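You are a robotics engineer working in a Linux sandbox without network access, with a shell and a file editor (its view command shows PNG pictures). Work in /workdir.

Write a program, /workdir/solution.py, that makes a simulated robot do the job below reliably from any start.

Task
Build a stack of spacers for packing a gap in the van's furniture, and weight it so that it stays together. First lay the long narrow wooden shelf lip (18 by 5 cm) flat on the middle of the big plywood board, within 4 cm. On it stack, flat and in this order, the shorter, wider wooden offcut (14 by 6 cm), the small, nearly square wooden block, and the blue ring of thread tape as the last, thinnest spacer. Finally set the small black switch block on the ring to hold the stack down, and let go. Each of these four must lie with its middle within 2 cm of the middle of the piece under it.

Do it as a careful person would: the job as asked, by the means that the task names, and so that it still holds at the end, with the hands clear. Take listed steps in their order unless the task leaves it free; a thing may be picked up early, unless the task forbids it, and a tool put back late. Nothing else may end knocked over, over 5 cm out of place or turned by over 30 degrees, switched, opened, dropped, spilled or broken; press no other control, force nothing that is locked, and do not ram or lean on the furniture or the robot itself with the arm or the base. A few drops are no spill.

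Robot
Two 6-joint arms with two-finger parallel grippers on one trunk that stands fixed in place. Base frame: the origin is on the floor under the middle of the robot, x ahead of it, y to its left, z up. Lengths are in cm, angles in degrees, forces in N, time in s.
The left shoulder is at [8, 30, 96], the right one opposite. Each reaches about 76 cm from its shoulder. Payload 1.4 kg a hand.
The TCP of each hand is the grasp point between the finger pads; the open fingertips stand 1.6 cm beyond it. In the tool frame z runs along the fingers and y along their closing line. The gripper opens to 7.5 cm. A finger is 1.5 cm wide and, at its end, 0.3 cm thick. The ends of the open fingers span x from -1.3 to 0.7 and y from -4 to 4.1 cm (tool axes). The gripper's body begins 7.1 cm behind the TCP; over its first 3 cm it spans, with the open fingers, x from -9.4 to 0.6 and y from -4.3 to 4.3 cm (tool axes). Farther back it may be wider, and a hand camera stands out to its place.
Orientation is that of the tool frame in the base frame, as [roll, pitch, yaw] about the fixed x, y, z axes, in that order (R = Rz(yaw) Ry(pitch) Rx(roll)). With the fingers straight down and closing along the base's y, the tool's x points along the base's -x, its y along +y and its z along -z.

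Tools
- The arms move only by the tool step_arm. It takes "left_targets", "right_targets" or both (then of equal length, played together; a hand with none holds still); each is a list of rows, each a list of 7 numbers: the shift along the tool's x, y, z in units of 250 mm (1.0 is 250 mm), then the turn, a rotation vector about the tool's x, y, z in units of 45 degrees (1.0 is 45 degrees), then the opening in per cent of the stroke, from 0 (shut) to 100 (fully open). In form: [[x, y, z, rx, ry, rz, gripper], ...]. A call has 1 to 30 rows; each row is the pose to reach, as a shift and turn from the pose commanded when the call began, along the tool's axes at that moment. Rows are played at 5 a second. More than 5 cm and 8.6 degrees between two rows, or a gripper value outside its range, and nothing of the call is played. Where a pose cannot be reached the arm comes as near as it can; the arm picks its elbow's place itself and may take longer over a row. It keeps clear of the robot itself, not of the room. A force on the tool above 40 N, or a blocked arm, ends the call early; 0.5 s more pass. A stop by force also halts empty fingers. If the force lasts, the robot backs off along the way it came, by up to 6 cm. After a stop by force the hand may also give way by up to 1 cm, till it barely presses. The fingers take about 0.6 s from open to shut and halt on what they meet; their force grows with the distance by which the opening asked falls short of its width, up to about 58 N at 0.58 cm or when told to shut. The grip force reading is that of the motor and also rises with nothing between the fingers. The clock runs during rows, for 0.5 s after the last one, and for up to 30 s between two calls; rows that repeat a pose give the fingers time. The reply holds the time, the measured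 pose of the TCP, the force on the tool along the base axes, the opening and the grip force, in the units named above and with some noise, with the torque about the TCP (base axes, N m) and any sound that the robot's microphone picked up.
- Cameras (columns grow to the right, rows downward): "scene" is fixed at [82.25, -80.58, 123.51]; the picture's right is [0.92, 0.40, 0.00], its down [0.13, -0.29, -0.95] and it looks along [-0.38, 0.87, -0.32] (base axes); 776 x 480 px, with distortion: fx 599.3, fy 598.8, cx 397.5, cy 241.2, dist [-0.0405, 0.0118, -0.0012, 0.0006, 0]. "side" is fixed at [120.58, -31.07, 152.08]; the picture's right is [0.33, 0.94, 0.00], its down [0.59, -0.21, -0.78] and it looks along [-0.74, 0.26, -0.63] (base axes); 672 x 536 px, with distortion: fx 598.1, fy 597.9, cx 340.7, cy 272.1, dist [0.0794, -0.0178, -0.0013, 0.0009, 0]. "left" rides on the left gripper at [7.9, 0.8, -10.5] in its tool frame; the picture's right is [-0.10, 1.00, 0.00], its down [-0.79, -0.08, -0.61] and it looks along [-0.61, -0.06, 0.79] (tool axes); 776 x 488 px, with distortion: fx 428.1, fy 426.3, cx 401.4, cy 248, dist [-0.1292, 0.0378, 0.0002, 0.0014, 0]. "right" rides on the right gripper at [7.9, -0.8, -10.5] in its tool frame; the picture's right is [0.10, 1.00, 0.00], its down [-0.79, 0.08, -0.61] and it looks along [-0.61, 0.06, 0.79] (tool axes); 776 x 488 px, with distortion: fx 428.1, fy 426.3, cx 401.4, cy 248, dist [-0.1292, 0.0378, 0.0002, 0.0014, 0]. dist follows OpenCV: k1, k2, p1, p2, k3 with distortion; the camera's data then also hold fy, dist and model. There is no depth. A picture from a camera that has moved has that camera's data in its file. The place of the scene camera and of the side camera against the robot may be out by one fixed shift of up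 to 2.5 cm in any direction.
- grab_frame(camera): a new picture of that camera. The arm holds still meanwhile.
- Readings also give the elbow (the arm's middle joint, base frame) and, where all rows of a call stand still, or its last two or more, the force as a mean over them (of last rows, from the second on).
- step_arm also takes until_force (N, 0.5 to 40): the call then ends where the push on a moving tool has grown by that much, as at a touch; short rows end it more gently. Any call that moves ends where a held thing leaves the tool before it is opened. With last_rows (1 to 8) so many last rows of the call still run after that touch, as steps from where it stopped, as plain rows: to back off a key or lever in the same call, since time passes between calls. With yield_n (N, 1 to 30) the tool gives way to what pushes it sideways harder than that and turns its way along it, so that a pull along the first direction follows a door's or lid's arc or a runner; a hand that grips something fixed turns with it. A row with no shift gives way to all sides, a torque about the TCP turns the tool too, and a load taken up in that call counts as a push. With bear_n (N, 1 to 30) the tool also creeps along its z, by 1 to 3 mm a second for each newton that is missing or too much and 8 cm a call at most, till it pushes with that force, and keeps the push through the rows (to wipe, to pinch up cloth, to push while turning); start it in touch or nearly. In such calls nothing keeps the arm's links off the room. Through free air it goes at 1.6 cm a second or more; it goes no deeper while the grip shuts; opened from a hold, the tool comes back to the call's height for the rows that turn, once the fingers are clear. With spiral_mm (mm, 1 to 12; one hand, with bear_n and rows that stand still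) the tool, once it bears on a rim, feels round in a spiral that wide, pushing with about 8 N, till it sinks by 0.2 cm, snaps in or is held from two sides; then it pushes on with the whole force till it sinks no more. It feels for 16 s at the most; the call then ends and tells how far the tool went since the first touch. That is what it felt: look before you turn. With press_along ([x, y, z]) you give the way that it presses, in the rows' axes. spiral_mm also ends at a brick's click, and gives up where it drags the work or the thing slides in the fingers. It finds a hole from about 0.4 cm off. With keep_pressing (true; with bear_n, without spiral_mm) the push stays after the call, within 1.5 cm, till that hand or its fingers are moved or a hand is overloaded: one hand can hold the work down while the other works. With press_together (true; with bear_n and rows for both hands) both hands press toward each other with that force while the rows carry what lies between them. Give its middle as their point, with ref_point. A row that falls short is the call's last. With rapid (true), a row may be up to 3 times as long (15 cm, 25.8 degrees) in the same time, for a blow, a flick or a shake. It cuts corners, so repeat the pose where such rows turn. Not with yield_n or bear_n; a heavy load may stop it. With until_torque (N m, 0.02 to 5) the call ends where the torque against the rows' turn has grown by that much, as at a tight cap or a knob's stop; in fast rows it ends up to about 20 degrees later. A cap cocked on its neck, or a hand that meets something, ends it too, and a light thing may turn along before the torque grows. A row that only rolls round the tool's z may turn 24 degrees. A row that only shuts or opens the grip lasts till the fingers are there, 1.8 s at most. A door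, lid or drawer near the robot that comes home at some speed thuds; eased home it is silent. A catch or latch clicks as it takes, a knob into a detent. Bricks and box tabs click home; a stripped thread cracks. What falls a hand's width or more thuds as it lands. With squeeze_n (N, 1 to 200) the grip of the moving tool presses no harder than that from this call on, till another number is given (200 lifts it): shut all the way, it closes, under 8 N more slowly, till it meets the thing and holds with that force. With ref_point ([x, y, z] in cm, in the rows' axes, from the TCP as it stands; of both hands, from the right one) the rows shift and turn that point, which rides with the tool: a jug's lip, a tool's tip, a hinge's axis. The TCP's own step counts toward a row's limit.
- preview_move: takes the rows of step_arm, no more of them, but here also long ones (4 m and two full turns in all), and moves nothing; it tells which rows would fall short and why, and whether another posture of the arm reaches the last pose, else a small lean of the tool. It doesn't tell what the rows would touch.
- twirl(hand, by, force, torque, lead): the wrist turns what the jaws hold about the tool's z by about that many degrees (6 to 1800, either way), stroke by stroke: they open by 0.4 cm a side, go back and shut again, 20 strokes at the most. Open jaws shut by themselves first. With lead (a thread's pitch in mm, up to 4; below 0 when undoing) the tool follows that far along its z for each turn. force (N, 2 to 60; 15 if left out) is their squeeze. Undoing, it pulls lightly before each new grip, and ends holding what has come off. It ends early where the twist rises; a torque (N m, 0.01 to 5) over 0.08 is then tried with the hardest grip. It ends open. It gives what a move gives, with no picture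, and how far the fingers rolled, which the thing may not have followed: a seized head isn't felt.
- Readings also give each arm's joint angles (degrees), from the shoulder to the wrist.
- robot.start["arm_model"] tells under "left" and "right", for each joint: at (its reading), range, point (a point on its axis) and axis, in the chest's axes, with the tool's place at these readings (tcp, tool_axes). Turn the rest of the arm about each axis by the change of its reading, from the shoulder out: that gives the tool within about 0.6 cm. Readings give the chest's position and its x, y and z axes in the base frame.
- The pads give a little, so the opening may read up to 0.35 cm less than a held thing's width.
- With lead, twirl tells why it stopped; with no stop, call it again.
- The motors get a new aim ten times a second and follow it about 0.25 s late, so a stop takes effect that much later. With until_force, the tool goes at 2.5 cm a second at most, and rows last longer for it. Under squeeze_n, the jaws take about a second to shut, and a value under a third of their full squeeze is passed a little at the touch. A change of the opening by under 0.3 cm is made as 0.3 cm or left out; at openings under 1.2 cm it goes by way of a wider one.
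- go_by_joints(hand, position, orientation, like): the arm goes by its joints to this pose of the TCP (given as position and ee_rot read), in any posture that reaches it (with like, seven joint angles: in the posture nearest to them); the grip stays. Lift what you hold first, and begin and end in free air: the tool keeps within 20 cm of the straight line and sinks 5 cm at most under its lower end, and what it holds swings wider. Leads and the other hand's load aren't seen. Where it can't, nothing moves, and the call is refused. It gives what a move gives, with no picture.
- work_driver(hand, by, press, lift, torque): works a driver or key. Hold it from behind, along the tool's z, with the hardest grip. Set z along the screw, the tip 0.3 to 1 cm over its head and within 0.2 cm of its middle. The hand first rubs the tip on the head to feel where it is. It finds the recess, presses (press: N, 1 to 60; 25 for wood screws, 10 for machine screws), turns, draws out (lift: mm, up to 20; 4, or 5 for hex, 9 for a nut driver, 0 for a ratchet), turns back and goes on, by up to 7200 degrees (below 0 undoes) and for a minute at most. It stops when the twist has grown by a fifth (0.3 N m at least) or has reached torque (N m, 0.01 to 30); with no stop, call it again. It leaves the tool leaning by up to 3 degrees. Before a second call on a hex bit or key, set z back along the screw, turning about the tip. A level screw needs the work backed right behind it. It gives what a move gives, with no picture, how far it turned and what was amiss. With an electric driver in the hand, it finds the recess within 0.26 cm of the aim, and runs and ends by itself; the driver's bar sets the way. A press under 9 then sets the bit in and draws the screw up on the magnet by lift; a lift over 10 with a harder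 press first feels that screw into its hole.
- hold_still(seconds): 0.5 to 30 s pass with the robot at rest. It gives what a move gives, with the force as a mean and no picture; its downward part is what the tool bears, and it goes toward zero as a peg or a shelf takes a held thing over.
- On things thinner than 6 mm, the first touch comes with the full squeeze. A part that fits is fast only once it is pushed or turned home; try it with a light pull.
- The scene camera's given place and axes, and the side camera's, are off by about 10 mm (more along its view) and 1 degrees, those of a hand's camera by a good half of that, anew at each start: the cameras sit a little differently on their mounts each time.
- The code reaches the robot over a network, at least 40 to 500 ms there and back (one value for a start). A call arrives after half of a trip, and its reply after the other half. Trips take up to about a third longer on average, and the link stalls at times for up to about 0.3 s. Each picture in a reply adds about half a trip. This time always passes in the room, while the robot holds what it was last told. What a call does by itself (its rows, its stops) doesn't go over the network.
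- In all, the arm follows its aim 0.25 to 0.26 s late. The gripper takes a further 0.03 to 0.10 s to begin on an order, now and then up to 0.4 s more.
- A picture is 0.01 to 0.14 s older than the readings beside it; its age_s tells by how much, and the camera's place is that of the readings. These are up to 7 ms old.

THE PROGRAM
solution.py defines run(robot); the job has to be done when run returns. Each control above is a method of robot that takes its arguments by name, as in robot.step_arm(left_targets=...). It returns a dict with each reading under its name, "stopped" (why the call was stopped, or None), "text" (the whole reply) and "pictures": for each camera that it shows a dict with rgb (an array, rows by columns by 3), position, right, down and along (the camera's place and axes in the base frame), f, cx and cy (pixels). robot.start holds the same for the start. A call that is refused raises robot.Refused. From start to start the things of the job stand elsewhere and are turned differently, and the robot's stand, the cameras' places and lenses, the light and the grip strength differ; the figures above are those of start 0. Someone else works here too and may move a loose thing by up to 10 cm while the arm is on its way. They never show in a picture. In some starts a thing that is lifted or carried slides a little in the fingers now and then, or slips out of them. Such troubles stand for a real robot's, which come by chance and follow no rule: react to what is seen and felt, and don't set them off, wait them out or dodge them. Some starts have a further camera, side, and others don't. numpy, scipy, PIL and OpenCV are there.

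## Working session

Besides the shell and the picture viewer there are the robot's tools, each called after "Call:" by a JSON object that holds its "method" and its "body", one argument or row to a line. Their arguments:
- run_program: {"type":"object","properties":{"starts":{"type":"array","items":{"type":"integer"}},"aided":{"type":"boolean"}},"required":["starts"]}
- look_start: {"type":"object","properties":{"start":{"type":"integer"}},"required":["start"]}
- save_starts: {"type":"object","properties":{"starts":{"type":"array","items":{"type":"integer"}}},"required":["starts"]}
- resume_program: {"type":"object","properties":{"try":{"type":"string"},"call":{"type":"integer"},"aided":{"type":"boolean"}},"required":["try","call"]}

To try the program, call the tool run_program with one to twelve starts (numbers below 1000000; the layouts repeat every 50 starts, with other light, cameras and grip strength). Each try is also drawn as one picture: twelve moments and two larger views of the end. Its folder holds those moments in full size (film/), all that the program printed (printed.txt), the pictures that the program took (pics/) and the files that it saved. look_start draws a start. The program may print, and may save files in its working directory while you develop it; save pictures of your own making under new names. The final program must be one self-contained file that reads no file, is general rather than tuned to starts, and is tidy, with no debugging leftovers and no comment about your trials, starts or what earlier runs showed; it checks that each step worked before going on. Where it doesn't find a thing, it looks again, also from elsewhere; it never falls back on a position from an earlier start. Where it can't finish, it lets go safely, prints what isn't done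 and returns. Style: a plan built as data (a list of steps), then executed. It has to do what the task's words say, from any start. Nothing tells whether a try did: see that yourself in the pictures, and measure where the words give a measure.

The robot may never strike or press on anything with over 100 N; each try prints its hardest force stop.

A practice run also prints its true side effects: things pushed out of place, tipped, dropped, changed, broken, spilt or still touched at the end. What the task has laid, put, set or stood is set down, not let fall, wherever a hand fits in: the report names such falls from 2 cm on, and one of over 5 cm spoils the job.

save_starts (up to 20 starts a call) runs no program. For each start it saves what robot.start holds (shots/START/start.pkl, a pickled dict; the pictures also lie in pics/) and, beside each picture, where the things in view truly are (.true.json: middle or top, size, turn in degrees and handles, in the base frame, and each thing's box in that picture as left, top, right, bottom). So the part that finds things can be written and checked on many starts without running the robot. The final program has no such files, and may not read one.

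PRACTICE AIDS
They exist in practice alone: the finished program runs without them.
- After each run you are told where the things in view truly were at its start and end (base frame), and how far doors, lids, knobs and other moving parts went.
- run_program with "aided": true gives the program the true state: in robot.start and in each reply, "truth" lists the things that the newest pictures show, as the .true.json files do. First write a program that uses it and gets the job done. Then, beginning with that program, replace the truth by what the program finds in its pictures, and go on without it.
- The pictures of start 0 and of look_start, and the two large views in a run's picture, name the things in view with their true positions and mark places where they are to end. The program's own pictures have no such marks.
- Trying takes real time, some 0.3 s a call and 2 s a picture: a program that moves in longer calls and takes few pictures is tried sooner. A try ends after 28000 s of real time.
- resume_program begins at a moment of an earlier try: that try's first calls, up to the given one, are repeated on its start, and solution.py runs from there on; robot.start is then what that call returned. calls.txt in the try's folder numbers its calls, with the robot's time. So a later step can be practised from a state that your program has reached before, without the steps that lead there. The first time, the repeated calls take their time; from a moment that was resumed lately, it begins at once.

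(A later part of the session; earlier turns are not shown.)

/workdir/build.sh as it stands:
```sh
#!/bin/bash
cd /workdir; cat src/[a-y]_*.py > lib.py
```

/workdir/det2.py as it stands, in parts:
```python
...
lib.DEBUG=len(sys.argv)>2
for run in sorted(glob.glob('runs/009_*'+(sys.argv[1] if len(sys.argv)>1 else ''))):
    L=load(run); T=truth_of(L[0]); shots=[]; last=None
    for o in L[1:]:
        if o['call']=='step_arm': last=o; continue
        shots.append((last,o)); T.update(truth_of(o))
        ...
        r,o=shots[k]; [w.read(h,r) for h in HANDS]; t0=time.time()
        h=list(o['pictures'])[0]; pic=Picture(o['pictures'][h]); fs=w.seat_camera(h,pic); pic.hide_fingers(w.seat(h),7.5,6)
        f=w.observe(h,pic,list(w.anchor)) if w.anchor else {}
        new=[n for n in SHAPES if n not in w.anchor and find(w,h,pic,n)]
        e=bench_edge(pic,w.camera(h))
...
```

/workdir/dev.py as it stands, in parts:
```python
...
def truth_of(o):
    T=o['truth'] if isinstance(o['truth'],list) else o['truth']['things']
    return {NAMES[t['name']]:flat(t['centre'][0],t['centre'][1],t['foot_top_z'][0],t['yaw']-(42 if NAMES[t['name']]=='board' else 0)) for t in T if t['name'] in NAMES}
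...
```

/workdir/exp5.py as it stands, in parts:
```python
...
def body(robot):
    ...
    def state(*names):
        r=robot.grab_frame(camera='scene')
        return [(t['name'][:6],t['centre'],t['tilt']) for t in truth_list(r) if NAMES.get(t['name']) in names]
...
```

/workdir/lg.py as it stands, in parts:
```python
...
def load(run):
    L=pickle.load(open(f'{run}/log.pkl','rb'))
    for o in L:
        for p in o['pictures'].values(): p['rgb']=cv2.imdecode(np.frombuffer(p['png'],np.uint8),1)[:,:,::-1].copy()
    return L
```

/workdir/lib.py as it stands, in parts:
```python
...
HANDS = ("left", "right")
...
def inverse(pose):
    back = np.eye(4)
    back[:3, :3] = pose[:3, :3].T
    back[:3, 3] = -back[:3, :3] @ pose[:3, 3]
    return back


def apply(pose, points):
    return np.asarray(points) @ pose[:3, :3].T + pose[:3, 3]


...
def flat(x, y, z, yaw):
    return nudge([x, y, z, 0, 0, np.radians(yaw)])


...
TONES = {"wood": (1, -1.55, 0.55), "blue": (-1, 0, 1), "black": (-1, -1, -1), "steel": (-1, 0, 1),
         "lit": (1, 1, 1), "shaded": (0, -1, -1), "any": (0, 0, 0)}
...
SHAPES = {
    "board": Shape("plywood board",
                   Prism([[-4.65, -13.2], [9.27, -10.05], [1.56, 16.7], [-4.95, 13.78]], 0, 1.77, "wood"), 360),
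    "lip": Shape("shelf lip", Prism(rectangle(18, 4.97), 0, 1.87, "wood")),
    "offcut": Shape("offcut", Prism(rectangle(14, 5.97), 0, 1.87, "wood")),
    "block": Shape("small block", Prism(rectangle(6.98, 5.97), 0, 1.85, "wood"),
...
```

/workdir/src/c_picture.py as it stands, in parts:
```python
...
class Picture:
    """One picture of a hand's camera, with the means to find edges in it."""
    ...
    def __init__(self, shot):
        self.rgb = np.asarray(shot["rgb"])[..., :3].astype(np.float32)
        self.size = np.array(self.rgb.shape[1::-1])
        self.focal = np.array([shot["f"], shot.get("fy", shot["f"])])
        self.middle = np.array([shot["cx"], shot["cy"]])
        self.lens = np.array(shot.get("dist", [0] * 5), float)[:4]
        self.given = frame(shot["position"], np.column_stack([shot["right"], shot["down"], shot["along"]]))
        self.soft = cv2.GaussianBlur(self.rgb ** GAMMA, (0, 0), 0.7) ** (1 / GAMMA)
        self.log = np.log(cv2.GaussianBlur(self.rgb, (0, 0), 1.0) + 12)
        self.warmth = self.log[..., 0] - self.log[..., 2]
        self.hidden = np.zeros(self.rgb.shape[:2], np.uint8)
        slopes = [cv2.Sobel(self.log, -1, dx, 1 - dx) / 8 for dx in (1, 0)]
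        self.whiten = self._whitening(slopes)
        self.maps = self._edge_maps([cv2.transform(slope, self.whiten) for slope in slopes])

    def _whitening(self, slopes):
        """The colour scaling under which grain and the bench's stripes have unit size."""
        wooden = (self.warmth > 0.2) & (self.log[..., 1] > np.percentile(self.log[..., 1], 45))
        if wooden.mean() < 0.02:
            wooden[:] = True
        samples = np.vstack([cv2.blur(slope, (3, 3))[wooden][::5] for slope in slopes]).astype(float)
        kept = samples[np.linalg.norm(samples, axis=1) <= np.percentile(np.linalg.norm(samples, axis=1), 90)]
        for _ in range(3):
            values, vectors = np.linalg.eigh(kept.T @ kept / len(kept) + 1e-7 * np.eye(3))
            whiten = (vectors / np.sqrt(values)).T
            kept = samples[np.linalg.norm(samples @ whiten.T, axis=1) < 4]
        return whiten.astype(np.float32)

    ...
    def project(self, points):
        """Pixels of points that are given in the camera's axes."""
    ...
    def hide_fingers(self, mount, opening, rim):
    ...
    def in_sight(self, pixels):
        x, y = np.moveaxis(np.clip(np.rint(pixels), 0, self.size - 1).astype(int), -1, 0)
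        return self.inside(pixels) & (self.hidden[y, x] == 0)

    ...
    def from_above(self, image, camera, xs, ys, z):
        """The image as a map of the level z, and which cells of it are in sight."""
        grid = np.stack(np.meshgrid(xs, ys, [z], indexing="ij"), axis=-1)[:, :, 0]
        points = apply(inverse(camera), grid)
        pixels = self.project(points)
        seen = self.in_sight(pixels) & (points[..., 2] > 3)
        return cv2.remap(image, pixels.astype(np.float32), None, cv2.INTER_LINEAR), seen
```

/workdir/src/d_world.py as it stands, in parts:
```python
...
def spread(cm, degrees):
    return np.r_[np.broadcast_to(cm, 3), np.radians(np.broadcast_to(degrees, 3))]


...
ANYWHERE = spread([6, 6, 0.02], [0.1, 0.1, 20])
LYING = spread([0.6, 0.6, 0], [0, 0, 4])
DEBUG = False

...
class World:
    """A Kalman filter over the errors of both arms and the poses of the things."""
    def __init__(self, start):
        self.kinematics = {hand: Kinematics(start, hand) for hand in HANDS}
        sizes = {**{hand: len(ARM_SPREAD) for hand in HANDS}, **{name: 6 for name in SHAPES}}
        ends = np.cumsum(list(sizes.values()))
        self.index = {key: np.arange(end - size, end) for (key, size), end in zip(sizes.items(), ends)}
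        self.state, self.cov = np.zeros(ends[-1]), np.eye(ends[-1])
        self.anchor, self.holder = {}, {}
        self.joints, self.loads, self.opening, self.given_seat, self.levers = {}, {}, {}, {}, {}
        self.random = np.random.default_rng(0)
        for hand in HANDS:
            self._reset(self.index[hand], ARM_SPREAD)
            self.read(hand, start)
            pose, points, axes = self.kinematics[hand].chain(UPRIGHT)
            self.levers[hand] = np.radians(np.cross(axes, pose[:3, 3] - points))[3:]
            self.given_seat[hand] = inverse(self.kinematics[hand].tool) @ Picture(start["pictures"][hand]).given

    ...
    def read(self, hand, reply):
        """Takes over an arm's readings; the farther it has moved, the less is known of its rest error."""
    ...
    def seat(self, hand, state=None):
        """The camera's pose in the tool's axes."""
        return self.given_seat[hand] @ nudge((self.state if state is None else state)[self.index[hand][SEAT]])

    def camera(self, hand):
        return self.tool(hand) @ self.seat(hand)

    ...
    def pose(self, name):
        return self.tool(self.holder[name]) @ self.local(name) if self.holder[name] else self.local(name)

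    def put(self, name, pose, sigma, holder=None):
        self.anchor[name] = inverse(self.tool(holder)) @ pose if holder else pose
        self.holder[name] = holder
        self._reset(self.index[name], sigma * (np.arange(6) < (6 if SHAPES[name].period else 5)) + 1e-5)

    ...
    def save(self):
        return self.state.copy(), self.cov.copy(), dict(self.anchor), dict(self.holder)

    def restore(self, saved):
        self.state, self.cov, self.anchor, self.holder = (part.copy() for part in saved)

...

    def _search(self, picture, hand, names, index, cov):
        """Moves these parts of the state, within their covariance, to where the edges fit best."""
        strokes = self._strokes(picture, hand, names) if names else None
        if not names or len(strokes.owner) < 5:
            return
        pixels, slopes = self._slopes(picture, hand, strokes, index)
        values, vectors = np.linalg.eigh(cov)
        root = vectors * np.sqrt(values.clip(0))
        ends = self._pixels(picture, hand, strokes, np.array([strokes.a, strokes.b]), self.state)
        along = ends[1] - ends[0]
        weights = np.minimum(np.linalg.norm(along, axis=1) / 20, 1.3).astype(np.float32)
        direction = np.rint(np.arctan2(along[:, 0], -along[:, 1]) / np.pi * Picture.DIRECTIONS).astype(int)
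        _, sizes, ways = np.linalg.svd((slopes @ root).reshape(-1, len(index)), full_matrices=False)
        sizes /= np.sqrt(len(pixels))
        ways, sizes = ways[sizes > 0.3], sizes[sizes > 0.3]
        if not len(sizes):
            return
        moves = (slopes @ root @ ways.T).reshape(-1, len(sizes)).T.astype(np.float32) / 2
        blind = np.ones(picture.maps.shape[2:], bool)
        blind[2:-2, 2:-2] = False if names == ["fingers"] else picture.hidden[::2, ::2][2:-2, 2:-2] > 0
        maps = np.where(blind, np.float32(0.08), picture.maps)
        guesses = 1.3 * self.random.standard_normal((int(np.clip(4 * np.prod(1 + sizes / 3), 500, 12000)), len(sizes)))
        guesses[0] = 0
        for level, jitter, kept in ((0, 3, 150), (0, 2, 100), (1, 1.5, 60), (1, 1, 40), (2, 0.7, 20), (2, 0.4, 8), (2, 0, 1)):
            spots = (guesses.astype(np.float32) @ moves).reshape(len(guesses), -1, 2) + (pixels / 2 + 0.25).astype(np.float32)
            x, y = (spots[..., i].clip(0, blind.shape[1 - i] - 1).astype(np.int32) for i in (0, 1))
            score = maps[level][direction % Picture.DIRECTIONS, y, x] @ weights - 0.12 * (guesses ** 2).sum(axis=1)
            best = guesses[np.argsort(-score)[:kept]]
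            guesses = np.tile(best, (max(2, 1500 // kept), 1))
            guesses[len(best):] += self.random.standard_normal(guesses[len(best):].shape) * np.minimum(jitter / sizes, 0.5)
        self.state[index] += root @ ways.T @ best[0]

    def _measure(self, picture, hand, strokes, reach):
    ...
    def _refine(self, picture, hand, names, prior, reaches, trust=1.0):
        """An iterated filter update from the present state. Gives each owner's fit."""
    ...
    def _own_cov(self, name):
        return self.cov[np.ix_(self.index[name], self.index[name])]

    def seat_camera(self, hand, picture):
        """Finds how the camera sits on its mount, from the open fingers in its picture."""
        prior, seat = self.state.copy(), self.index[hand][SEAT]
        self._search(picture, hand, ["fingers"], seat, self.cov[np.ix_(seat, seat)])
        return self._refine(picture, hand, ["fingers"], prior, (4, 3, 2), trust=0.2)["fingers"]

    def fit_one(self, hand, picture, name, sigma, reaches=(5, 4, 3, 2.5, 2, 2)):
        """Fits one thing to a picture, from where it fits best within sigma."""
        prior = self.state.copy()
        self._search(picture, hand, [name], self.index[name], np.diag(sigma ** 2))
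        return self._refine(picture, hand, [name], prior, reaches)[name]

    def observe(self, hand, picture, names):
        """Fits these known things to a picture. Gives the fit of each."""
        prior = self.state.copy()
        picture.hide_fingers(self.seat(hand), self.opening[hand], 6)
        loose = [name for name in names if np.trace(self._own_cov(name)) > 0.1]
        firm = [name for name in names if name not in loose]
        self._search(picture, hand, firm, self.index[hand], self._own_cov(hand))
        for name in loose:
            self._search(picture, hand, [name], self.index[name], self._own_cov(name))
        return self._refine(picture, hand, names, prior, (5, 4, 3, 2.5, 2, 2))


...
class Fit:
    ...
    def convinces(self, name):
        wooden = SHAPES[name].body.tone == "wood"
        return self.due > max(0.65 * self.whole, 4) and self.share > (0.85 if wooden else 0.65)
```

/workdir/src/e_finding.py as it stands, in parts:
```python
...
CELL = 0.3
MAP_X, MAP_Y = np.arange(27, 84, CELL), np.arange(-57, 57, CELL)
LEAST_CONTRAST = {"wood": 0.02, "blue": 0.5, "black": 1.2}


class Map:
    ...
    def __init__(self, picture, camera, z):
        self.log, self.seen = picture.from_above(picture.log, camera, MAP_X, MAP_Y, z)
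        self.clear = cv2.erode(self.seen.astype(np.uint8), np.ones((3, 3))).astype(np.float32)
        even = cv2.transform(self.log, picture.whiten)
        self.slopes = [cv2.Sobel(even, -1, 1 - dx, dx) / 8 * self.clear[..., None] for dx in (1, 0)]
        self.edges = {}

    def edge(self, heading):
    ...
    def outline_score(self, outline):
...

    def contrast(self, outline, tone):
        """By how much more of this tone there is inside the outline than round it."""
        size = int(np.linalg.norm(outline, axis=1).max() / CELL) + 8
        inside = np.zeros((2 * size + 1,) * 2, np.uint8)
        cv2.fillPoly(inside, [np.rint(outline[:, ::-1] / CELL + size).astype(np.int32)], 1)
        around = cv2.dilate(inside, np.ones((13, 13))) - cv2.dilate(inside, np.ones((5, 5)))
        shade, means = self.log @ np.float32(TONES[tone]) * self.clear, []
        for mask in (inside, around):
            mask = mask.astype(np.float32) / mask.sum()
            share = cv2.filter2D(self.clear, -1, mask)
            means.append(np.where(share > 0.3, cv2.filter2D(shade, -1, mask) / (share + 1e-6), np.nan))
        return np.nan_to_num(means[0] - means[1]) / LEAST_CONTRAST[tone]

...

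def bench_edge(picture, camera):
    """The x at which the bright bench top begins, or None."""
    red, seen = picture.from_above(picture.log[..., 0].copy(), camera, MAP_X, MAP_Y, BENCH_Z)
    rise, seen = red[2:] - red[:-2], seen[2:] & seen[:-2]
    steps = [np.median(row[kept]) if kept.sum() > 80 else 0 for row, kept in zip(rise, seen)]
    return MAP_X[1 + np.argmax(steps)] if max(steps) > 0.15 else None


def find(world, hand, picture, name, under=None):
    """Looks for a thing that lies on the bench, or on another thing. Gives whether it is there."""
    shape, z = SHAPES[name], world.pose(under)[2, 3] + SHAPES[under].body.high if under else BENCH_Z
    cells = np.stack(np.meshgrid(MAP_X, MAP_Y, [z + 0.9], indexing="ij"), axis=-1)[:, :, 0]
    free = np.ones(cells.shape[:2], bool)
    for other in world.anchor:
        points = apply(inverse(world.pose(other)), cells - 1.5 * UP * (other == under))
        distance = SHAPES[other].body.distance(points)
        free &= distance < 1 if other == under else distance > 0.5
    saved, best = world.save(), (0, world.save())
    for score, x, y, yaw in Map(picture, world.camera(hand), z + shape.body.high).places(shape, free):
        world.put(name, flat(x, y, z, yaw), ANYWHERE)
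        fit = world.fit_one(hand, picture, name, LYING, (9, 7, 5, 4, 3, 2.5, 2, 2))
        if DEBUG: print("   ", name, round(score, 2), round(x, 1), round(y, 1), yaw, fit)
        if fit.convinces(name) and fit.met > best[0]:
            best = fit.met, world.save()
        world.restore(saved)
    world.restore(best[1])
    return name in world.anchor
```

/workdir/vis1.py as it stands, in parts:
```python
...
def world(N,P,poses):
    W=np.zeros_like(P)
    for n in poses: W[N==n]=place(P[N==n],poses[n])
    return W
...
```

View /workdir/v/a.png

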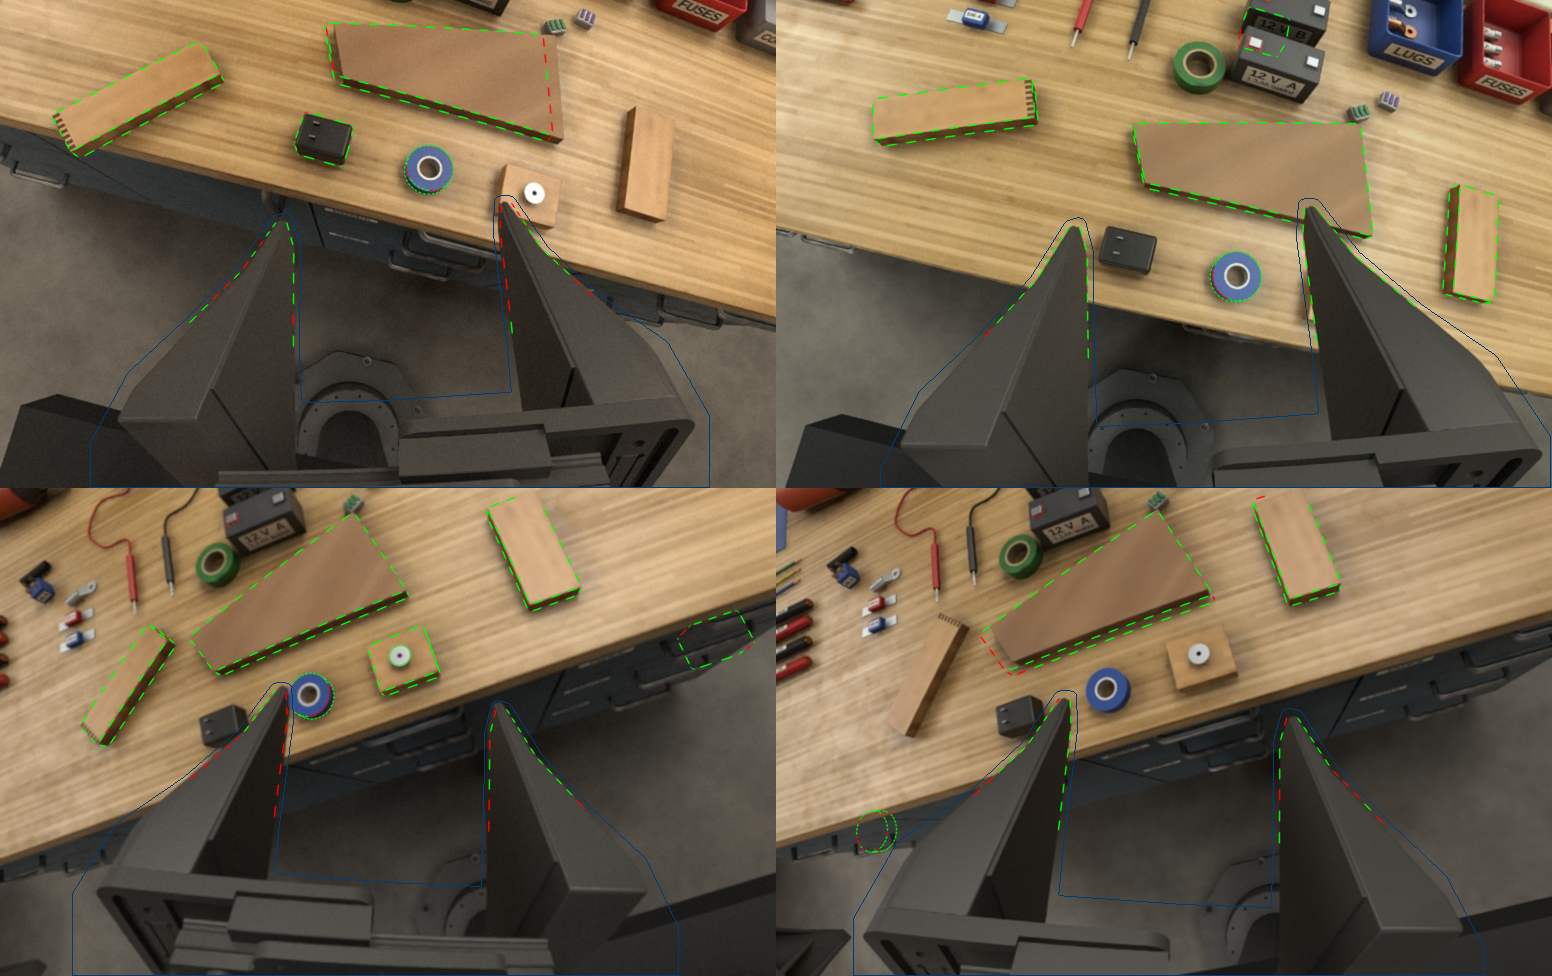

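```bash
cd /workdir && python3 - <<'E'
s=open('src/d_world.py').read()
s=s.replace('''    def _search(self, picture, hand, names, index, cov):
        """Moves these parts of the state, within their covariance, to where the edges fit best."""''','''    def _search(self, picture, hand, names, index, within=1e6):
        """Moves these parts of the state to where the edges fit best, within their spread and so many pixels."""''')
s=s.replace("values, vectors = np.linalg.eigh(cov)","values, vectors = np.linalg.eigh(self.cov[np.ix_(index, index)])")
s=s.replace('''        ways, sizes = ways[sizes > 0.3], sizes[sizes > 0.3]
''','''        shrink = (within / np.hypot(sizes, within))[sizes > 0.3]
        ways, sizes = ways[sizes > 0.3] * shrink[:, None], sizes[sizes > 0.3] * shrink
''')
s=s.replace('''["fingers"], seat, self.cov[np.ix_(seat, seat)])''','''["fingers"], seat)''')
s=s.replace('''    def fit_one(self, hand, picture, name, sigma, reaches=(5, 4, 3, 2.5, 2, 2)):
        """Fits one thing to a picture, from where it fits best within sigma."""
        prior = self.state.copy()
        self._search(picture, hand, [name], self.index[name], np.diag(sigma ** 2))
        return self._refine(picture, hand, [name], prior, reaches)[name]
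''','''    def fit_new(self, hand, picture, name):
        """Fits a thing that has just been put about where the picture shows it."""
        prior = self.state.copy()
        self._search(picture, hand, [name], np.r_[self.index[hand], self.index[name]], within=3.5)
        return self._refine(picture, hand, [name], prior, (6, 5, 4, 3, 2.5, 2, 2))[name]
''')
s=s.replace("firm, self.index[hand], self._own_cov(hand))","firm, self.index[hand])").replace("self.index[name], self._own_cov(name))","self.index[name])")
s=s.replace("LYING = spread([0.6, 0.6, 0], [0, 0, 4])\n","")
s=s.replace("(0.85 if wooden else 0.65)","(0.9 if wooden else 0.65)")
open('src/d_world.py','w').write(s)

s=open('src/c_picture.py').read()
s=s.replace('''        self.warmth = self.log[..., 0] - self.log[..., 2]
''','''        warmth = self.log[..., 0] - self.log[..., 2]
        wooden = (warmth > 0.2) & (self.log[..., 1] > np.percentile(self.log[..., 1], 45))
        wooden |= wooden.mean() < 0.02
        self.bench_colour = np.median(self.log[wooden], axis=0)
''')
s=s.replace("self._whitening(slopes)","self._whitening(slopes, wooden)")
s=s.replace('''    def _whitening(self, slopes):''','''    @staticmethod
    def _whitening(slopes, wooden):''')
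s=s.replace('''        wooden = (self.warmth > 0.2) & (self.log[..., 1] > np.percentile(self.log[..., 1], 45))
        if wooden.mean() < 0.02:
            wooden[:] = True
''','')
open('src/c_picture.py','w').write(s)

s=open('src/e_finding.py').read()
a=s.index('    def contrast(self'); b=s.index('def bench_edge')
s=s[:a]+'''    def _mean(self, image, mask):
        mask = mask.astype(np.float32) / mask.sum()
        share = cv2.filter2D(self.clear, -1, mask)
        return np.where(share > 0.4, cv2.filter2D(image * self.clear, -1, mask) / (share + 1e-6), np.nan)

    def colour_score(self, outline, tone):
        """How well the colours inside the outline and round it suit a thing of this tone; 0 if they don't."""
        size = int(np.linalg.norm(outline, axis=1).max() / CELL) + 12
        inside = np.zeros((2 * size + 1,) * 2, np.uint8)
        cv2.fillPoly(inside, [np.rint(outline[:, ::-1] / CELL + size).astype(np.int32)], 1)
        around = cv2.dilate(inside, np.ones((19, 19))) - cv2.dilate(inside, np.ones((9, 9)))
        filled = self._mean(self.kinds[tone], inside)
        if tone == "wood":
            redder = self._mean(self.redness, inside) - self._mean(self.redness, around)
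            return np.where(filled > 0.65, (redder / 0.02).clip(0.01, 1), 0)
        bare = self._mean(self.kinds["wood"], around)
        return np.where((filled > 0.55) & (bare > 0.6), filled + bare - 1, 0)

    def places(self, shape, free):
        """The best places for a thing among the free cells, each as score, x, y and yaw."""
        best, yaws = np.full(self.seen.shape, -1.0), np.zeros(self.seen.shape)
        for yaw in range(0, shape.period or 1, 5):
            outline = shape.body.outline @ flat(0, 0, 0, yaw)[:2, :2].T
            if yaw % 15 == 0:
                colour = self.colour_score(outline, shape.body.tone)
            score = np.where(free & (colour > 0), self.outline_score(outline) + 0.25 * colour, -1)
            best, yaws = np.maximum(best, score), np.where(score > best, yaw, yaws)
        peaks = np.argwhere((best > 0.35) & (best == cv2.dilate(best, np.ones((9, 9)))))
        return sorted(((best[i, j], MAP_X[i], MAP_Y[j], yaws[i, j]) for i, j in peaks), reverse=True)[:4]


'''+s[b:]
s=s.replace('LEAST_CONTRAST = {"wood": 0.02, "blue": 0.5, "black": 1.2}\n','')
s=s.replace('''        self.log, self.seen = picture.from_above(picture.log, camera, MAP_X, MAP_Y, z)
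''','''        log, self.seen = picture.from_above(picture.log, camera, MAP_X, MAP_Y, z)
        light, bluer, self.redness = ((log - picture.bench_colour) @ np.float32(TONES[tone])
                                      for tone in ("lit", "blue", "wood"))
        self.kinds = {"wood": (bluer < 0.3) & (light > -3), "blue": bluer > 0.85,
                      "black": (light < -1.5) & (bluer > 0.3) & (bluer < 0.85)}
''')
s=s.replace("cv2.transform(self.log, picture.whiten)","cv2.transform(log, picture.whiten)")
s=s.replace("world.fit_one(hand, picture, name, LYING, (9, 7, 5, 4, 3, 2.5, 2, 2))","world.fit_new(hand, picture, name)")
open('src/e_finding.py','w').write(s)
s=open('det2.py').read()
s=s.replace("fs=w.seat_camera(h,pic); pic.hide_fingers(w.seat(h),7.5,6)","sv=w.save(); fs=w.seat_camera(h,pic); fs.share<.92 and w.restore(sv); pic.hide_fingers(w.seat(h),7.5,6)")
open('det2.py','w').write(s)
E
./build.sh; cat > det4.py <<'E'
from dev import *
# colours of things relative to the bench
for run in sorted(glob.glob('runs/009_*')):
    L=load(run); w=World(L[0]); k=0; T=truth_of(L[0])
    for o in L[1:]:
        if o['call']=='step_arm': [w.read(h,o) for h in HANDS]; continue
        k+=1
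        if k not in (2,6): continue
        T.update(truth_of(o))
        h=list(o['pictures'])[0]; pic=Picture(o['pictures'][h])
        for n in T: w.put(n,T[n],spread(.05,.3)*[1,1,.3,.3,.3,1])
        f=w.observe(h,pic,list(T)); line=f'{run[-3:]} {h[0]} {pic.bench_colour} '
        for n in ('board','offcut','ring','switch'):
            P=apply(inverse(w.camera(h))@w.pose(n),[[1.8*np.cos(a),1.8*np.sin(a),SHAPES[n].body.high] for a in range(7)]); px=pic.project(P); px=px[pic.in_sight(px)].astype(int)
            if len(px): d=np.median(pic.log[px[:,1],px[:,0]],axis=0)-pic.bench_colour; line+=f'| {n[:3]} L{d.sum():5.2f} B{d[2]-d[0]:5.2f} '
        print(line)
E
OMP_NUM_THREADS=1 python3 det4.py; OMP_NUM_THREADS=1 python3 det2.py | cut -c1-170
```

```text
110 l [5.21 5.04 4.72] | boa L-0.26 B 0.02 | off L 0.53 B 0.04 | rin L-0.62 B 1.05 | swi L-2.79 B 0.43 
110 r [5.21 5.03 4.75] | boa L-0.61 B-0.08 | off L 0.32 B 0.01 | rin L-1.27 B 1.21 | swi L-2.04 B 0.38 
112 l [5.28 5.05 4.67] | boa L-0.18 B 0.04 | off L 0.62 B 0.06 | rin L-0.46 B 1.07 | swi L-2.63 B 0.43 
112 r [5.29 5.09 4.77] | boa L-0.55 B-0.08 | off L 0.45 B 0.04 | rin L-1.27 B 1.18 | swi L-2.61 B 0.37 
115 l [5.31 5.15 4.8 ] | boa L-0.31 B 0.04 | off L 0.31 B 0.02 | rin L-0.55 B 1.02 | swi L-2.70 B 0.43 
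115 r [5.28 5.06 4.74] | boa L-0.52 B-0.06 | off L 0.38 B 0.06 | rin L-1.26 B 1.25 
126 l [5.27 5.11 4.81] | boa L-0.25 B 0.02 | off L 0.52 B 0.03 | rin L-0.62 B 1.04 | swi L-2.83 B 0.44 
126 r [5.24 5.07 4.78] | boa L-0.55 B-0.08 | off L 0.55 B 0.03 | rin L-1.31 B 1.22 | swi L-2.58 B 0.36 
130 l [5.21 5.03 4.72] | boa L-0.19 B 0.07 | off L 0.37 B 0.00 | rin L-0.35 B 1.00 | swi L-2.00 B 0.39 
130 r [5.2  5.04 4.76] | boa L-0.50 B-0.05 | off L 0.47 B 0.04 | rin L-1.14 B 1.20 | swi L-2.97 B 0.39 
135 l [5.48 5.28 5.  ] | boa L-0.14 B 0.05 | off L 0.24 B-0.05 | rin L-0.25 B 0.92 | swi L-1.94 B 0.41 
135 r [5.4  5.22 4.97] | boa L-0.48 B-0.05 | off L 0.18 B 0.01 | rin L-1.06 B 1.16 | swi L-2.84 B 0.36 
139 l [5.28 5.11 4.81] | boa L-0.13 B 0.05 | off L 0.14 B-0.08 | rin L-0.37 B 0.97 | swi L-2.18 B 0.44 
139 r [5.32 5.17 4.88] | boa L-0.48 B-0.04 | off L 0.37 B-0.01 | rin L-1.14 B 1.17 | swi L-3.05 B 0.38 
158 l [5.25 5.03 4.71] | boa L 0.01 B 0.03 | off L 0.62 B 0.01 | rin L-0.09 B 0.89 | swi L-1.92 B 0.42 
158 r [5.28 5.08 4.76] | boa L-0.17 B-0.02 | off L 0.96 B 0.10 | rin L-0.84 B 1.20 | swi L-2.93 B 0.39 
110 l fing 0.55 old  new ['boa', 'off', 'rin', 'swi'] edge -6.2 2.9s
110 r fing 0.74 old boa0.39 off0.99 rin0.24 new ['lip', 'blo'] edge -6.5 1.3s
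    err boa [-0.17 -0.81] 0 off [-0.02 -0.94] -1 rin [-0.21 -0.74] 0 swi [-0.36 -0.78] 0 lip [ 1.28 -1.02] -0 blo [ 0.33 -0.74] -2 
110 r fing 0.75 old  new ['boa', 'lip', 'off', 'blo', 'rin', 'swi'] edge -7.1 3.1s
110 l fing 0.56 old boa0.98 lip1.00 off1.00 blo1.00 rin0.93 swi0.53 new [] edge -6.8 0.2s
    err boa [ 0.09 -0.02] -0 lip [ 0.11 -0.03] 0 off [ 0.06 -0.07] -0 blo [ 0.06 -0.06] -0 rin [ 0.04 -0.01] -0 swi [-9.99 -7.23] 87 
112 l fing 0.55 old  new ['boa', 'lip', 'off', 'rin', 'swi'] edge -6.8 3.1s
112 r fing 0.55 old boa1.00 lip0.99 off1.00 rin0.78 swi0.89 new ['blo'] edge -5.9 0.8s
    err boa [0.28 0.19] 0 lip [0.09 0.17] 0 off [0.32 0.14] 0 rin [0.22 0.2 ] 0 swi [0.09 0.16] -0 blo [0.27 0.12] 0 
112 r fing 0.54 old  new ['boa', 'lip', 'off', 'blo', 'swi'] edge -5.0 3.0s
112 l fing 0.54 old boa1.00 lip0.99 off1.00 blo1.00 swi0.72 new ['rin'] edge -5.9 0.3s
    err boa [0.3  0.15] 0 lip [0.17 0.16] 0 off [0.31 0.1 ] 0 blo [0.28 0.1 ] 0 swi [0.19 0.09] -3 rin [0.24 0.16] 0 
115 l fing 0.96 old  new ['boa', 'lip', 'off', 'rin', 'swi'] edge -6.1 3.0s
115 r fing 0.99 old boa0.40 lip0.29 off0.30 rin0.34 new ['blo'] edge -5.2 0.8s
    err boa [0.95 0.65] 2 lip [-0.24  0.52] 1 off [1.82 0.49] 2 rin [0.87 0.29] 0 swi [0.44 0.29] 1 blo [0.59 1.01] -3 
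115 r fing 1.00 old  new ['boa', 'lip', 'off', 'blo', 'rin', 'swi'] edge -5.8 3.1s
115 l fing 0.96 old boa0.71 lip0.90 off0.43 rin0.31 swi0.88 new [] edge -5.8 0.2s
    err boa [ 0.37 -0.07] -0 lip [0.43 0.08] -1 off [ 0.29 -0.09] -0 blo [ 0.31 -0.07] 0 rin [ 0.34 -0.01] -0 swi [-7.96 -7.04] 0 
126 l fing 0.75 old  new ['boa', 'lip', 'off', 'blo', 'rin', 'swi'] edge -6.5 3.0s
126 r fing 0.36 old boa0.99 lip0.99 off1.00 blo0.96 rin0.74 new [] edge -5.6 0.2s
    err boa [0.12 0.64] 1 lip [-0.31  0.56] 1 off [0.47 0.56] 1 blo [0.2  0.49] 1 rin [0.05 0.54] -0 swi [-0.22  0.44] 1 
126 r fing 0.43 old  new ['boa', 'lip', 'off', 'blo', 'rin', 'swi'] edge -6.5 3.1s
126 l fing 0.74 old boa0.69 lip0.94 off0.14 blo0.33 rin0.38 new [] edge -6.8 0.2s
    err boa [-0.91  1.52] 2 lip [-2.16  1.3 ] 3 off [0.25 1.3 ] 2 blo [-0.53  1.  ] 2 rin [-1.01  1.08] -0 swi [27.14 -8.57] -27 
130 l fing 0.88 old  new ['boa', 'rin', 'swi'] edge -6.1 2.9s
130 r fing 0.81 old boa1.00 rin0.97 new ['lip', 'off'] edge -6.1 1.9s
130 r fing 0.66 old boa0.99 rin0.67 off0.94 new ['blo'] edge -6.1 0.8s
    err boa [-0.08  0.13] 0 rin [-0.13  0.12] -0 swi [-0.19  0.14] 0 lip [-0.15  0.14] -0 off [-0.04  0.11] -0 blo [-0.03  0.05] -0 
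130 r fing 0.81 old  new ['boa', 'lip', 'off', 'rin', 'swi'] edge -6.1 3.1s
130 l fing 0.89 old boa1.00 lip0.86 off1.00 rin0.95 swi0.69 new [] edge -6.4 0.8s
130 r fing 0.67 old boa1.00 off0.96 rin0.75 swi0.60 new ['blo'] edge -6.1 0.8s
    err boa [-0.06  0.11] 0 lip [-0.13  0.16] -0 off [-0.02  0.08] -0 rin [-0.1   0.12] -0 swi [ 26.19 -13.93] -4 blo [-0.02  0.03] -0 
135 l fing 0.86 old  new ['boa', 'lip', 'off', 'swi'] edge -7.1 3.0s
135 r fing 0.96 old boa1.00 lip0.99 off1.00 swi0.93 new ['blo', 'rin'] edge -7.1 0.8s
    err boa [ 0.04 -0.07] -0 lip [0.09 0.04] 0 off [-0.15 -0.09] -0 swi [-0.03  0.05] -0 blo [-0.05 -0.04] -0 rin [-0.01 -0.01] 0 
135 r fing 0.96 old  new ['boa', 'off', 'blo', 'rin', 'swi'] edge -6.5 3.1s
135 l fing 0.86 old boa1.00 off1.00 blo0.94 rin0.96 swi0.49 new ['lip'] edge -6.8 0.7s
    err boa [ 0.04 -0.07] -0 off [-0.16 -0.1 ] -0 blo [-0.05 -0.04] -0 rin [-0.02 -0.  ] 0 swi [-0.77 -0.66] 85 lip [0.1  0.01] 0 
139 l fing 0.98 old  new ['boa', 'lip', 'swi'] edge -6.1 2.9s
139 r fing 0.99 old boa1.00 lip1.00 new ['off', 'rin'] edge -5.8 1.4s
139 r fing 0.98 old boa1.00 off0.94 new ['blo'] edge -6.1 0.8s
    err boa [ 0.04 -0.08] 0 lip [ 0.1 -0. ] 0 swi [-0.05 -0.03] -0 off [ 0.07 -0.11] 0 rin [ 0.02 -0.11] -0 blo [ 0.06 -0.14] -0 
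139 r fing 0.99 old  new ['boa', 'lip', 'off', 'rin', 'swi'] edge -5.8 3.1s
139 l fing 0.98 old boa0.99 lip0.98 off1.00 rin0.91 swi0.60 new [] edge -6.1 0.8s
139 r fing 0.98 old boa1.00 off0.94 new ['blo'] edge -6.1 0.8s
    err boa [ 0.04 -0.06] 0 lip [0.05 0.01] 0 off [ 0.1  -0.12] 0 rin [ 0.02 -0.07] -0 swi [-8.24 -1.79] -1 blo [ 0.06 -0.14] -0 
158 l fing 0.87 old  new ['boa', 'lip', 'off', 'swi'] edge -7.1 3.0s
158 r fing 0.82 old boa1.00 lip1.00 off1.00 swi0.98 new ['blo', 'rin'] edge -5.9 0.8s
    err boa [ 0.14 -0.1 ] 0 lip [ 0.07 -0.03] 1 off [ 0.16 -0.15] 0 swi [-0.03 -0.04] -0 blo [ 0.13 -0.15] 0 rin [ 0.1  -0.14] -0 
158 r fing 0.83 old  new ['boa', 'lip', 'off', 'blo', 'rin', 'swi'] edge -5.9 3.0s
158 l fing 0.87 old boa1.00 lip0.99 off1.00 blo1.00 rin0.94 swi0.77 new [] edge -6.8 0.2s
    err boa [ 0.15 -0.09] 0 lip [ 0.09 -0.05] 1 off [ 0.18 -0.16] 0 blo [ 0.16 -0.14] 0 rin [ 0.12 -0.1 ] -0 swi [-0.02 -0.04] -0 
```

```bash
cd /workdir && python3 - <<'E'
s=open('src/e_finding.py').read()
s=s.replace('''{"wood": (bluer < 0.3) & (light > -3), "blue": bluer > 0.85,
                      "black": (light < -1.5) & (bluer > 0.3) & (bluer < 0.85)}''','''{"wood": (bluer < 0.22) & (light > -2), "blue": bluer > 0.65,
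                      "black": (light < -1.3) & (bluer > 0.22) & (bluer < 0.75)}''')
s=s.replace("    free = np.ones(cells.shape[:2], bool)\n","    free = cells[..., 0] > world.bench_edge\n")
open('src/e_finding.py','w').write(s)
s=open('src/d_world.py').read()
s=s.replace("        self.anchor, self.holder = {}, {}\n","        self.anchor, self.holder, self.bench_edge = {}, {}, MAP_X[0]\n")
s=s.replace("        self.state[index] += root @ ways.T @ best[0]\n","        if DEBUG: print('      search', names, sizes.round(1), best[0].round(1), round(float(score.max()),1), len(pixels))\n        self.state[index] += root @ ways.T @ best[0]\n")
open('src/d_world.py','w').write(s)
s=open('det2.py').read()
s=s.replace("        new=[n for","        w.bench_edge=bench_edge(pic,w.camera(h)) or w.bench_edge\n        new=[n for")
open('det2.py','w').write(s)
E
./build.sh; OMP_NUM_THREADS=1 python3 det2.py 115 d | cut -c1-200 | grep -v "search \['\(lip\|off\|blo\|rin\|swi\|fin\)[a-z]*'\]"
```

```text
      search ['board'] [3.5 3.5 3.5 2.8 0.7] [ 1.1  1.  -1.  -1.6  0.3] 25.8 49
    board 0.62 57.0 -4.8 5.0 Fit(whole=np.float64(46.54628118383174), due=np.float64(40.10581828450618), met=np.float64(40.10581828450618))
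      search ['board'] [3.5 3.5 3.5 2.7 0.7] [-0.3 -1.5 -0.1  2.5  0.4] 15.2 50
    board 0.55 55.2 0.6 5.0 Fit(whole=np.float64(42.364538608679574), due=np.float64(37.53911796101184), met=np.float64(19.318453481257116))
      search ['board'] [3.5 3.5 3.5 2.9 0.7] [-1.2 -0.8  0.1  0.4 -0.5] 8.1 40
    board 0.54 62.4 2.4 235.0 Fit(whole=np.float64(34.79339162121699), due=np.float64(34.79339162121699), met=np.float64(14.677047276125348))
      search ['board'] [3.5 3.5 3.5 2.3 0.6] [-0.8 -0.9  0.4  0.4  0.9] 10.3 49
    board 0.54 48.0 3.0 95.0 Fit(whole=np.float64(44.957468581658105), due=np.float64(44.957468581658105), met=np.float64(19.535675812867545))
    lip 0.83 54.0 34.8 110.0 Fit(whole=np.float64(30.947716783930893), due=np.float64(30.947716783930893), met=np.float64(30.679103333905797))
    lip 0.65 52.8 37.8 115.0 Fit(whole=np.float64(30.97476144552672), due=np.float64(30.97476144552672), met=np.float64(22.349252035404984))
    lip 0.62 64.8 -1.8 105.0 Fit(whole=np.float64(20.286006872034392), due=np.float64(20.286006872034392), met=np.float64(13.244298169311916))
    lip 0.59 72.6 9.9 110.0 Fit(whole=np.float64(27.109350225046303), due=np.float64(27.109350225046303), met=np.float64(12.882276442381707))
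    offcut 0.83 54.3 -29.4 0.0 Fit(whole=np.float64(23.263867724591723), due=np.float64(23.263867724591723), met=np.float64(23.263867724591723))
    offcut 0.62 57.0 -29.4 0.0 Fit(whole=np.float64(22.794874289842483), due=np.float64(22.794874289842483), met=np.float64(15.275160802776364))
    offcut 0.58 72.0 11.1 110.0 Fit(whole=np.float64(23.762391911684045), due=np.float64(23.762391911684045), met=np.float64(12.460152414221648))
    offcut 0.55 69.6 18.3 105.0 Fit(whole=np.float64(22.24925636855305), due=np.float64(15.90741684695797), met=np.float64(6.986921291599492))
    block 0.66 68.7 21.6 110.0 Fit(whole=np.float64(18.66208455011987), due=np.float64(15.14759625073622), met=np.float64(10.320456960105293))
    block 0.64 67.2 21.0 0.0 Fit(whole=np.float64(18.849414209276535), due=np.float64(18.849414209276535), met=np.float64(8.393300633713835))
    block 0.63 67.2 14.7 0.0 Fit(whole=np.float64(18.673853803860588), due=np.float64(18.673853803860588), met=np.float64(11.118026203425428))
    block 0.63 69.9 15.0 75.0 Fit(whole=np.float64(18.572348549761962), due=np.float64(18.572348549761962), met=np.float64(9.131726742986324))
    ring 0.63 43.2 -0.0 0.0 Fit(whole=np.float64(11.38923246061745), due=np.float64(11.38923246061745), met=np.float64(9.58204683896888))
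    ring 0.42 79.5 -13.8 0.0 Fit(whole=np.float64(8.91638144875633), due=np.float64(8.91638144875633), met=np.float64(5.689799867637309))
    switch 0.79 43.2 12.0 95.0 Fit(whole=np.float64(8.53674889192334), due=np.float64(8.53674889192334), met=np.float64(6.1888510515425))
115 l fing 0.96 old  new ['boa', 'lip', 'off', 'rin', 'swi'] edge -6.1 2.8s
      search ['board'] [9.4 3.1 0.9] [-1.5  2.7 -2.6] 13.5 47
    block 0.79 44.1 -10.5 90.0 Fit(whole=np.float64(18.268621545101784), due=np.float64(18.268621545101784), met=np.float64(14.349605401370585))
    block 0.67 58.5 34.2 110.0 Fit(whole=np.float64(8.202595979226501), due=np.float64(8.202595979226501), met=np.float64(4.004413205184622))
    block 0.66 73.5 24.6 85.0 Fit(whole=np.float64(15.555761988027685), due=np.float64(15.555761988027685), met=np.float64(10.34946499814158))
    block 0.65 54.3 45.0 110.0 Fit(whole=np.float64(11.155591140819476), due=np.float64(11.155591140819476), met=np.float64(4.9111438384460975))
115 r fing 0.99 old boa0.40 lip0.18 off0.61 rin0.43 new [] edge -5.2 0.7s
      search ['board'] [2.9 1.8 0.7] [-0.5 -0.2 -0.1] 10.3 45
    block 0.7 72.0 23.4 0.0 Fit(whole=np.float64(17.035914668194486), due=np.float64(17.035914668194486), met=np.float64(6.2100726798629))
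    block 0.69 68.7 22.8 0.0 Fit(whole=np.float64(17.998140837174613), due=np.float64(17.998140837174613), met=np.float64(9.873795872649607))
    block 0.68 75.9 23.1 0.0 Fit(whole=np.float64(16.465809874178785), due=np.float64(16.465809874178785), met=np.float64(6.056392565334452))
    block 0.66 69.6 16.5 70.0 Fit(whole=np.float64(17.330372043555933), due=np.float64(15.925165391854154), met=np.float64(5.866347705322094))
      search ['board'] [2.2 1.7 0.5] [-0.5 -0.1  0. ] 9.7 48
    block 0.65 44.1 -12.6 15.0 Fit(whole=np.float64(19.43763103255743), due=np.float64(14.833635865451425), met=np.float64(10.650936316511368))
    block 0.56 55.8 -35.1 0.0 Fit(whole=np.float64(21.568994434846122), due=np.float64(21.568994434846122), met=np.float64(9.561998384461553))
    block 0.55 79.8 -26.1 170.0 Fit(whole=np.float64(15.757249571966057), due=np.float64(15.757249571966057), met=np.float64(11.76328301083668))
    block 0.54 76.2 -15.6 35.0 Fit(whole=np.float64(15.040569110861725), due=np.float64(15.040569110861725), met=np.float64(6.6009245980111135))
    err boa [0.58 0.32] 1 lip [-0.16  0.23] 1 off [1.12 0.21] 1 rin [0.53 0.1 ] 0 swi [0.23 0.11] 1 MISSING
      search ['board'] [3.5 3.5 3.5 2.7 0.8] [ 0.7 -1.   1.1 -1.3  0.9] 22.7 47
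    board 0.64 57.0 0.3 355.0 Fit(whole=np.float64(44.076999561720555), due=np.float64(36.23446044317758), met=np.float64(36.23446044317758))
      search ['board'] [3.5 3.5 3.5 2.8 0.8] [-3.3 -0.8  1.  -1.5  0.7] 20.8 46
    board 0.61 56.7 2.1 355.0 Fit(whole=np.float64(44.07487808578581), due=np.float64(36.23341681695523), met=np.float64(36.23341681695523))
      search ['board'] [3.5 3.5 3.5 2.6 0.7] [-0.8  0.9 -0.6  0.3 -1.5] 9.7 39
    board 0.56 53.4 -7.2 95.0 Fit(whole=np.float64(46.25895855753004), due=np.float64(43.1299895594609), met=np.float64(13.096473411319474))
      search ['board'] [3.5 3.5 3.5 3.  0.9] [ 0.3  1.4 -0.  -1.6 -2. ] 9.5 46
    board 0.56 74.1 31.5 345.0 Fit(whole=np.float64(32.28741684700419), due=np.float64(32.28741684700419), met=np.float64(14.875380519292474))
    lip 0.8 54.9 35.7 110.0 Fit(whole=np.float64(25.701387436866593), due=np.float64(25.701387436866593), met=np.float64(25.701387436866593))
    lip 0.62 42.6 -6.0 90.0 Fit(whole=np.float64(29.447668083123602), due=np.float64(29.447668083123602), met=np.float64(17.342994200130452))
    lip 0.61 72.9 14.4 175.0 Fit(whole=np.float64(23.87843612006086), due=np.float64(23.87843612006086), met=np.float64(11.64126290769339))
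    lip 0.58 73.2 29.7 145.0 Fit(whole=np.float64(24.676206664304395), due=np.float64(24.676206664304395), met=np.float64(9.69645331227772))
    offcut 0.83 54.3 -28.8 0.0 Fit(whole=np.float64(26.48133996895695), due=np.float64(26.48133996895695), met=np.float64(26.48133996895695))
    offcut 0.68 73.5 20.7 0.0 Fit(whole=np.float64(20.442721540270593), due=np.float64(20.442721540270593), met=np.float64(12.380277601922966))
    offcut 0.65 75.9 20.4 175.0 Fit(whole=np.float64(20.1149825177901), due=np.float64(20.1149825177901), met=np.float64(13.029348618305603))
    offcut 0.64 70.2 20.7 0.0 Fit(whole=np.float64(20.721435414956137), due=np.float64(20.721435414956137), met=np.float64(13.004749222608712))
    block 0.78 43.5 -11.7 90.0 Fit(whole=np.float64(18.51104786270038), due=np.float64(18.51104786270038), met=np.float64(18.484933759287404))
    block 0.68 76.5 20.7 0.0 Fit(whole=np.float64(15.912247239197898), due=np.float64(15.912247239197898), met=np.float64(10.105022714765648))
    block 0.67 70.5 21.3 85.0 Fit(whole=np.float64(16.731511910910726), due=np.float64(16.731511910910726), met=np.float64(9.096029545189735))
    block 0.67 72.6 21.0 0.0 Fit(whole=np.float64(16.362482784742728), due=np.float64(16.362482784742728), met=np.float64(7.808876904040207))
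    ring 0.62 43.2 -0.0 0.0 Fit(whole=np.float64(11.440464610287206), due=np.float64(11.440464610287206), met=np.float64(9.568516858686305))
115 r fing 1.00 old  new ['boa', 'lip', 'off', 'blo', 'rin'] edge -5.8 2.7s
      search ['board'] [9.  3.1 0.9] [ 0.8 -1.4  4.2] 15.9 49
    switch 0.79 43.2 12.0 85.0 Fit(whole=np.float64(8.525402314585698), due=np.float64(8.525402314585698), met=np.float64(6.758462914401583))
115 l fing 0.96 old boa0.68 lip0.85 off0.75 rin0.36 new ['swi'] edge -6.1 0.5s
      search ['board'] [2.7 1.7 0.7] [0.6 0.1 0.2] 10.4 45
      search ['board'] [2.3 1.6 0.5] [-0.4 -1.2  0. ] 10.4 50
    err boa [ 0.22 -0.  ] -0 lip [0.16 0.1 ] -0 off [ 0.23 -0.04] 0 blo [ 0.19 -0.03] 0 rin [0.19 0.04] 0 swi [ 0.13 -0.3 ] -1 
```

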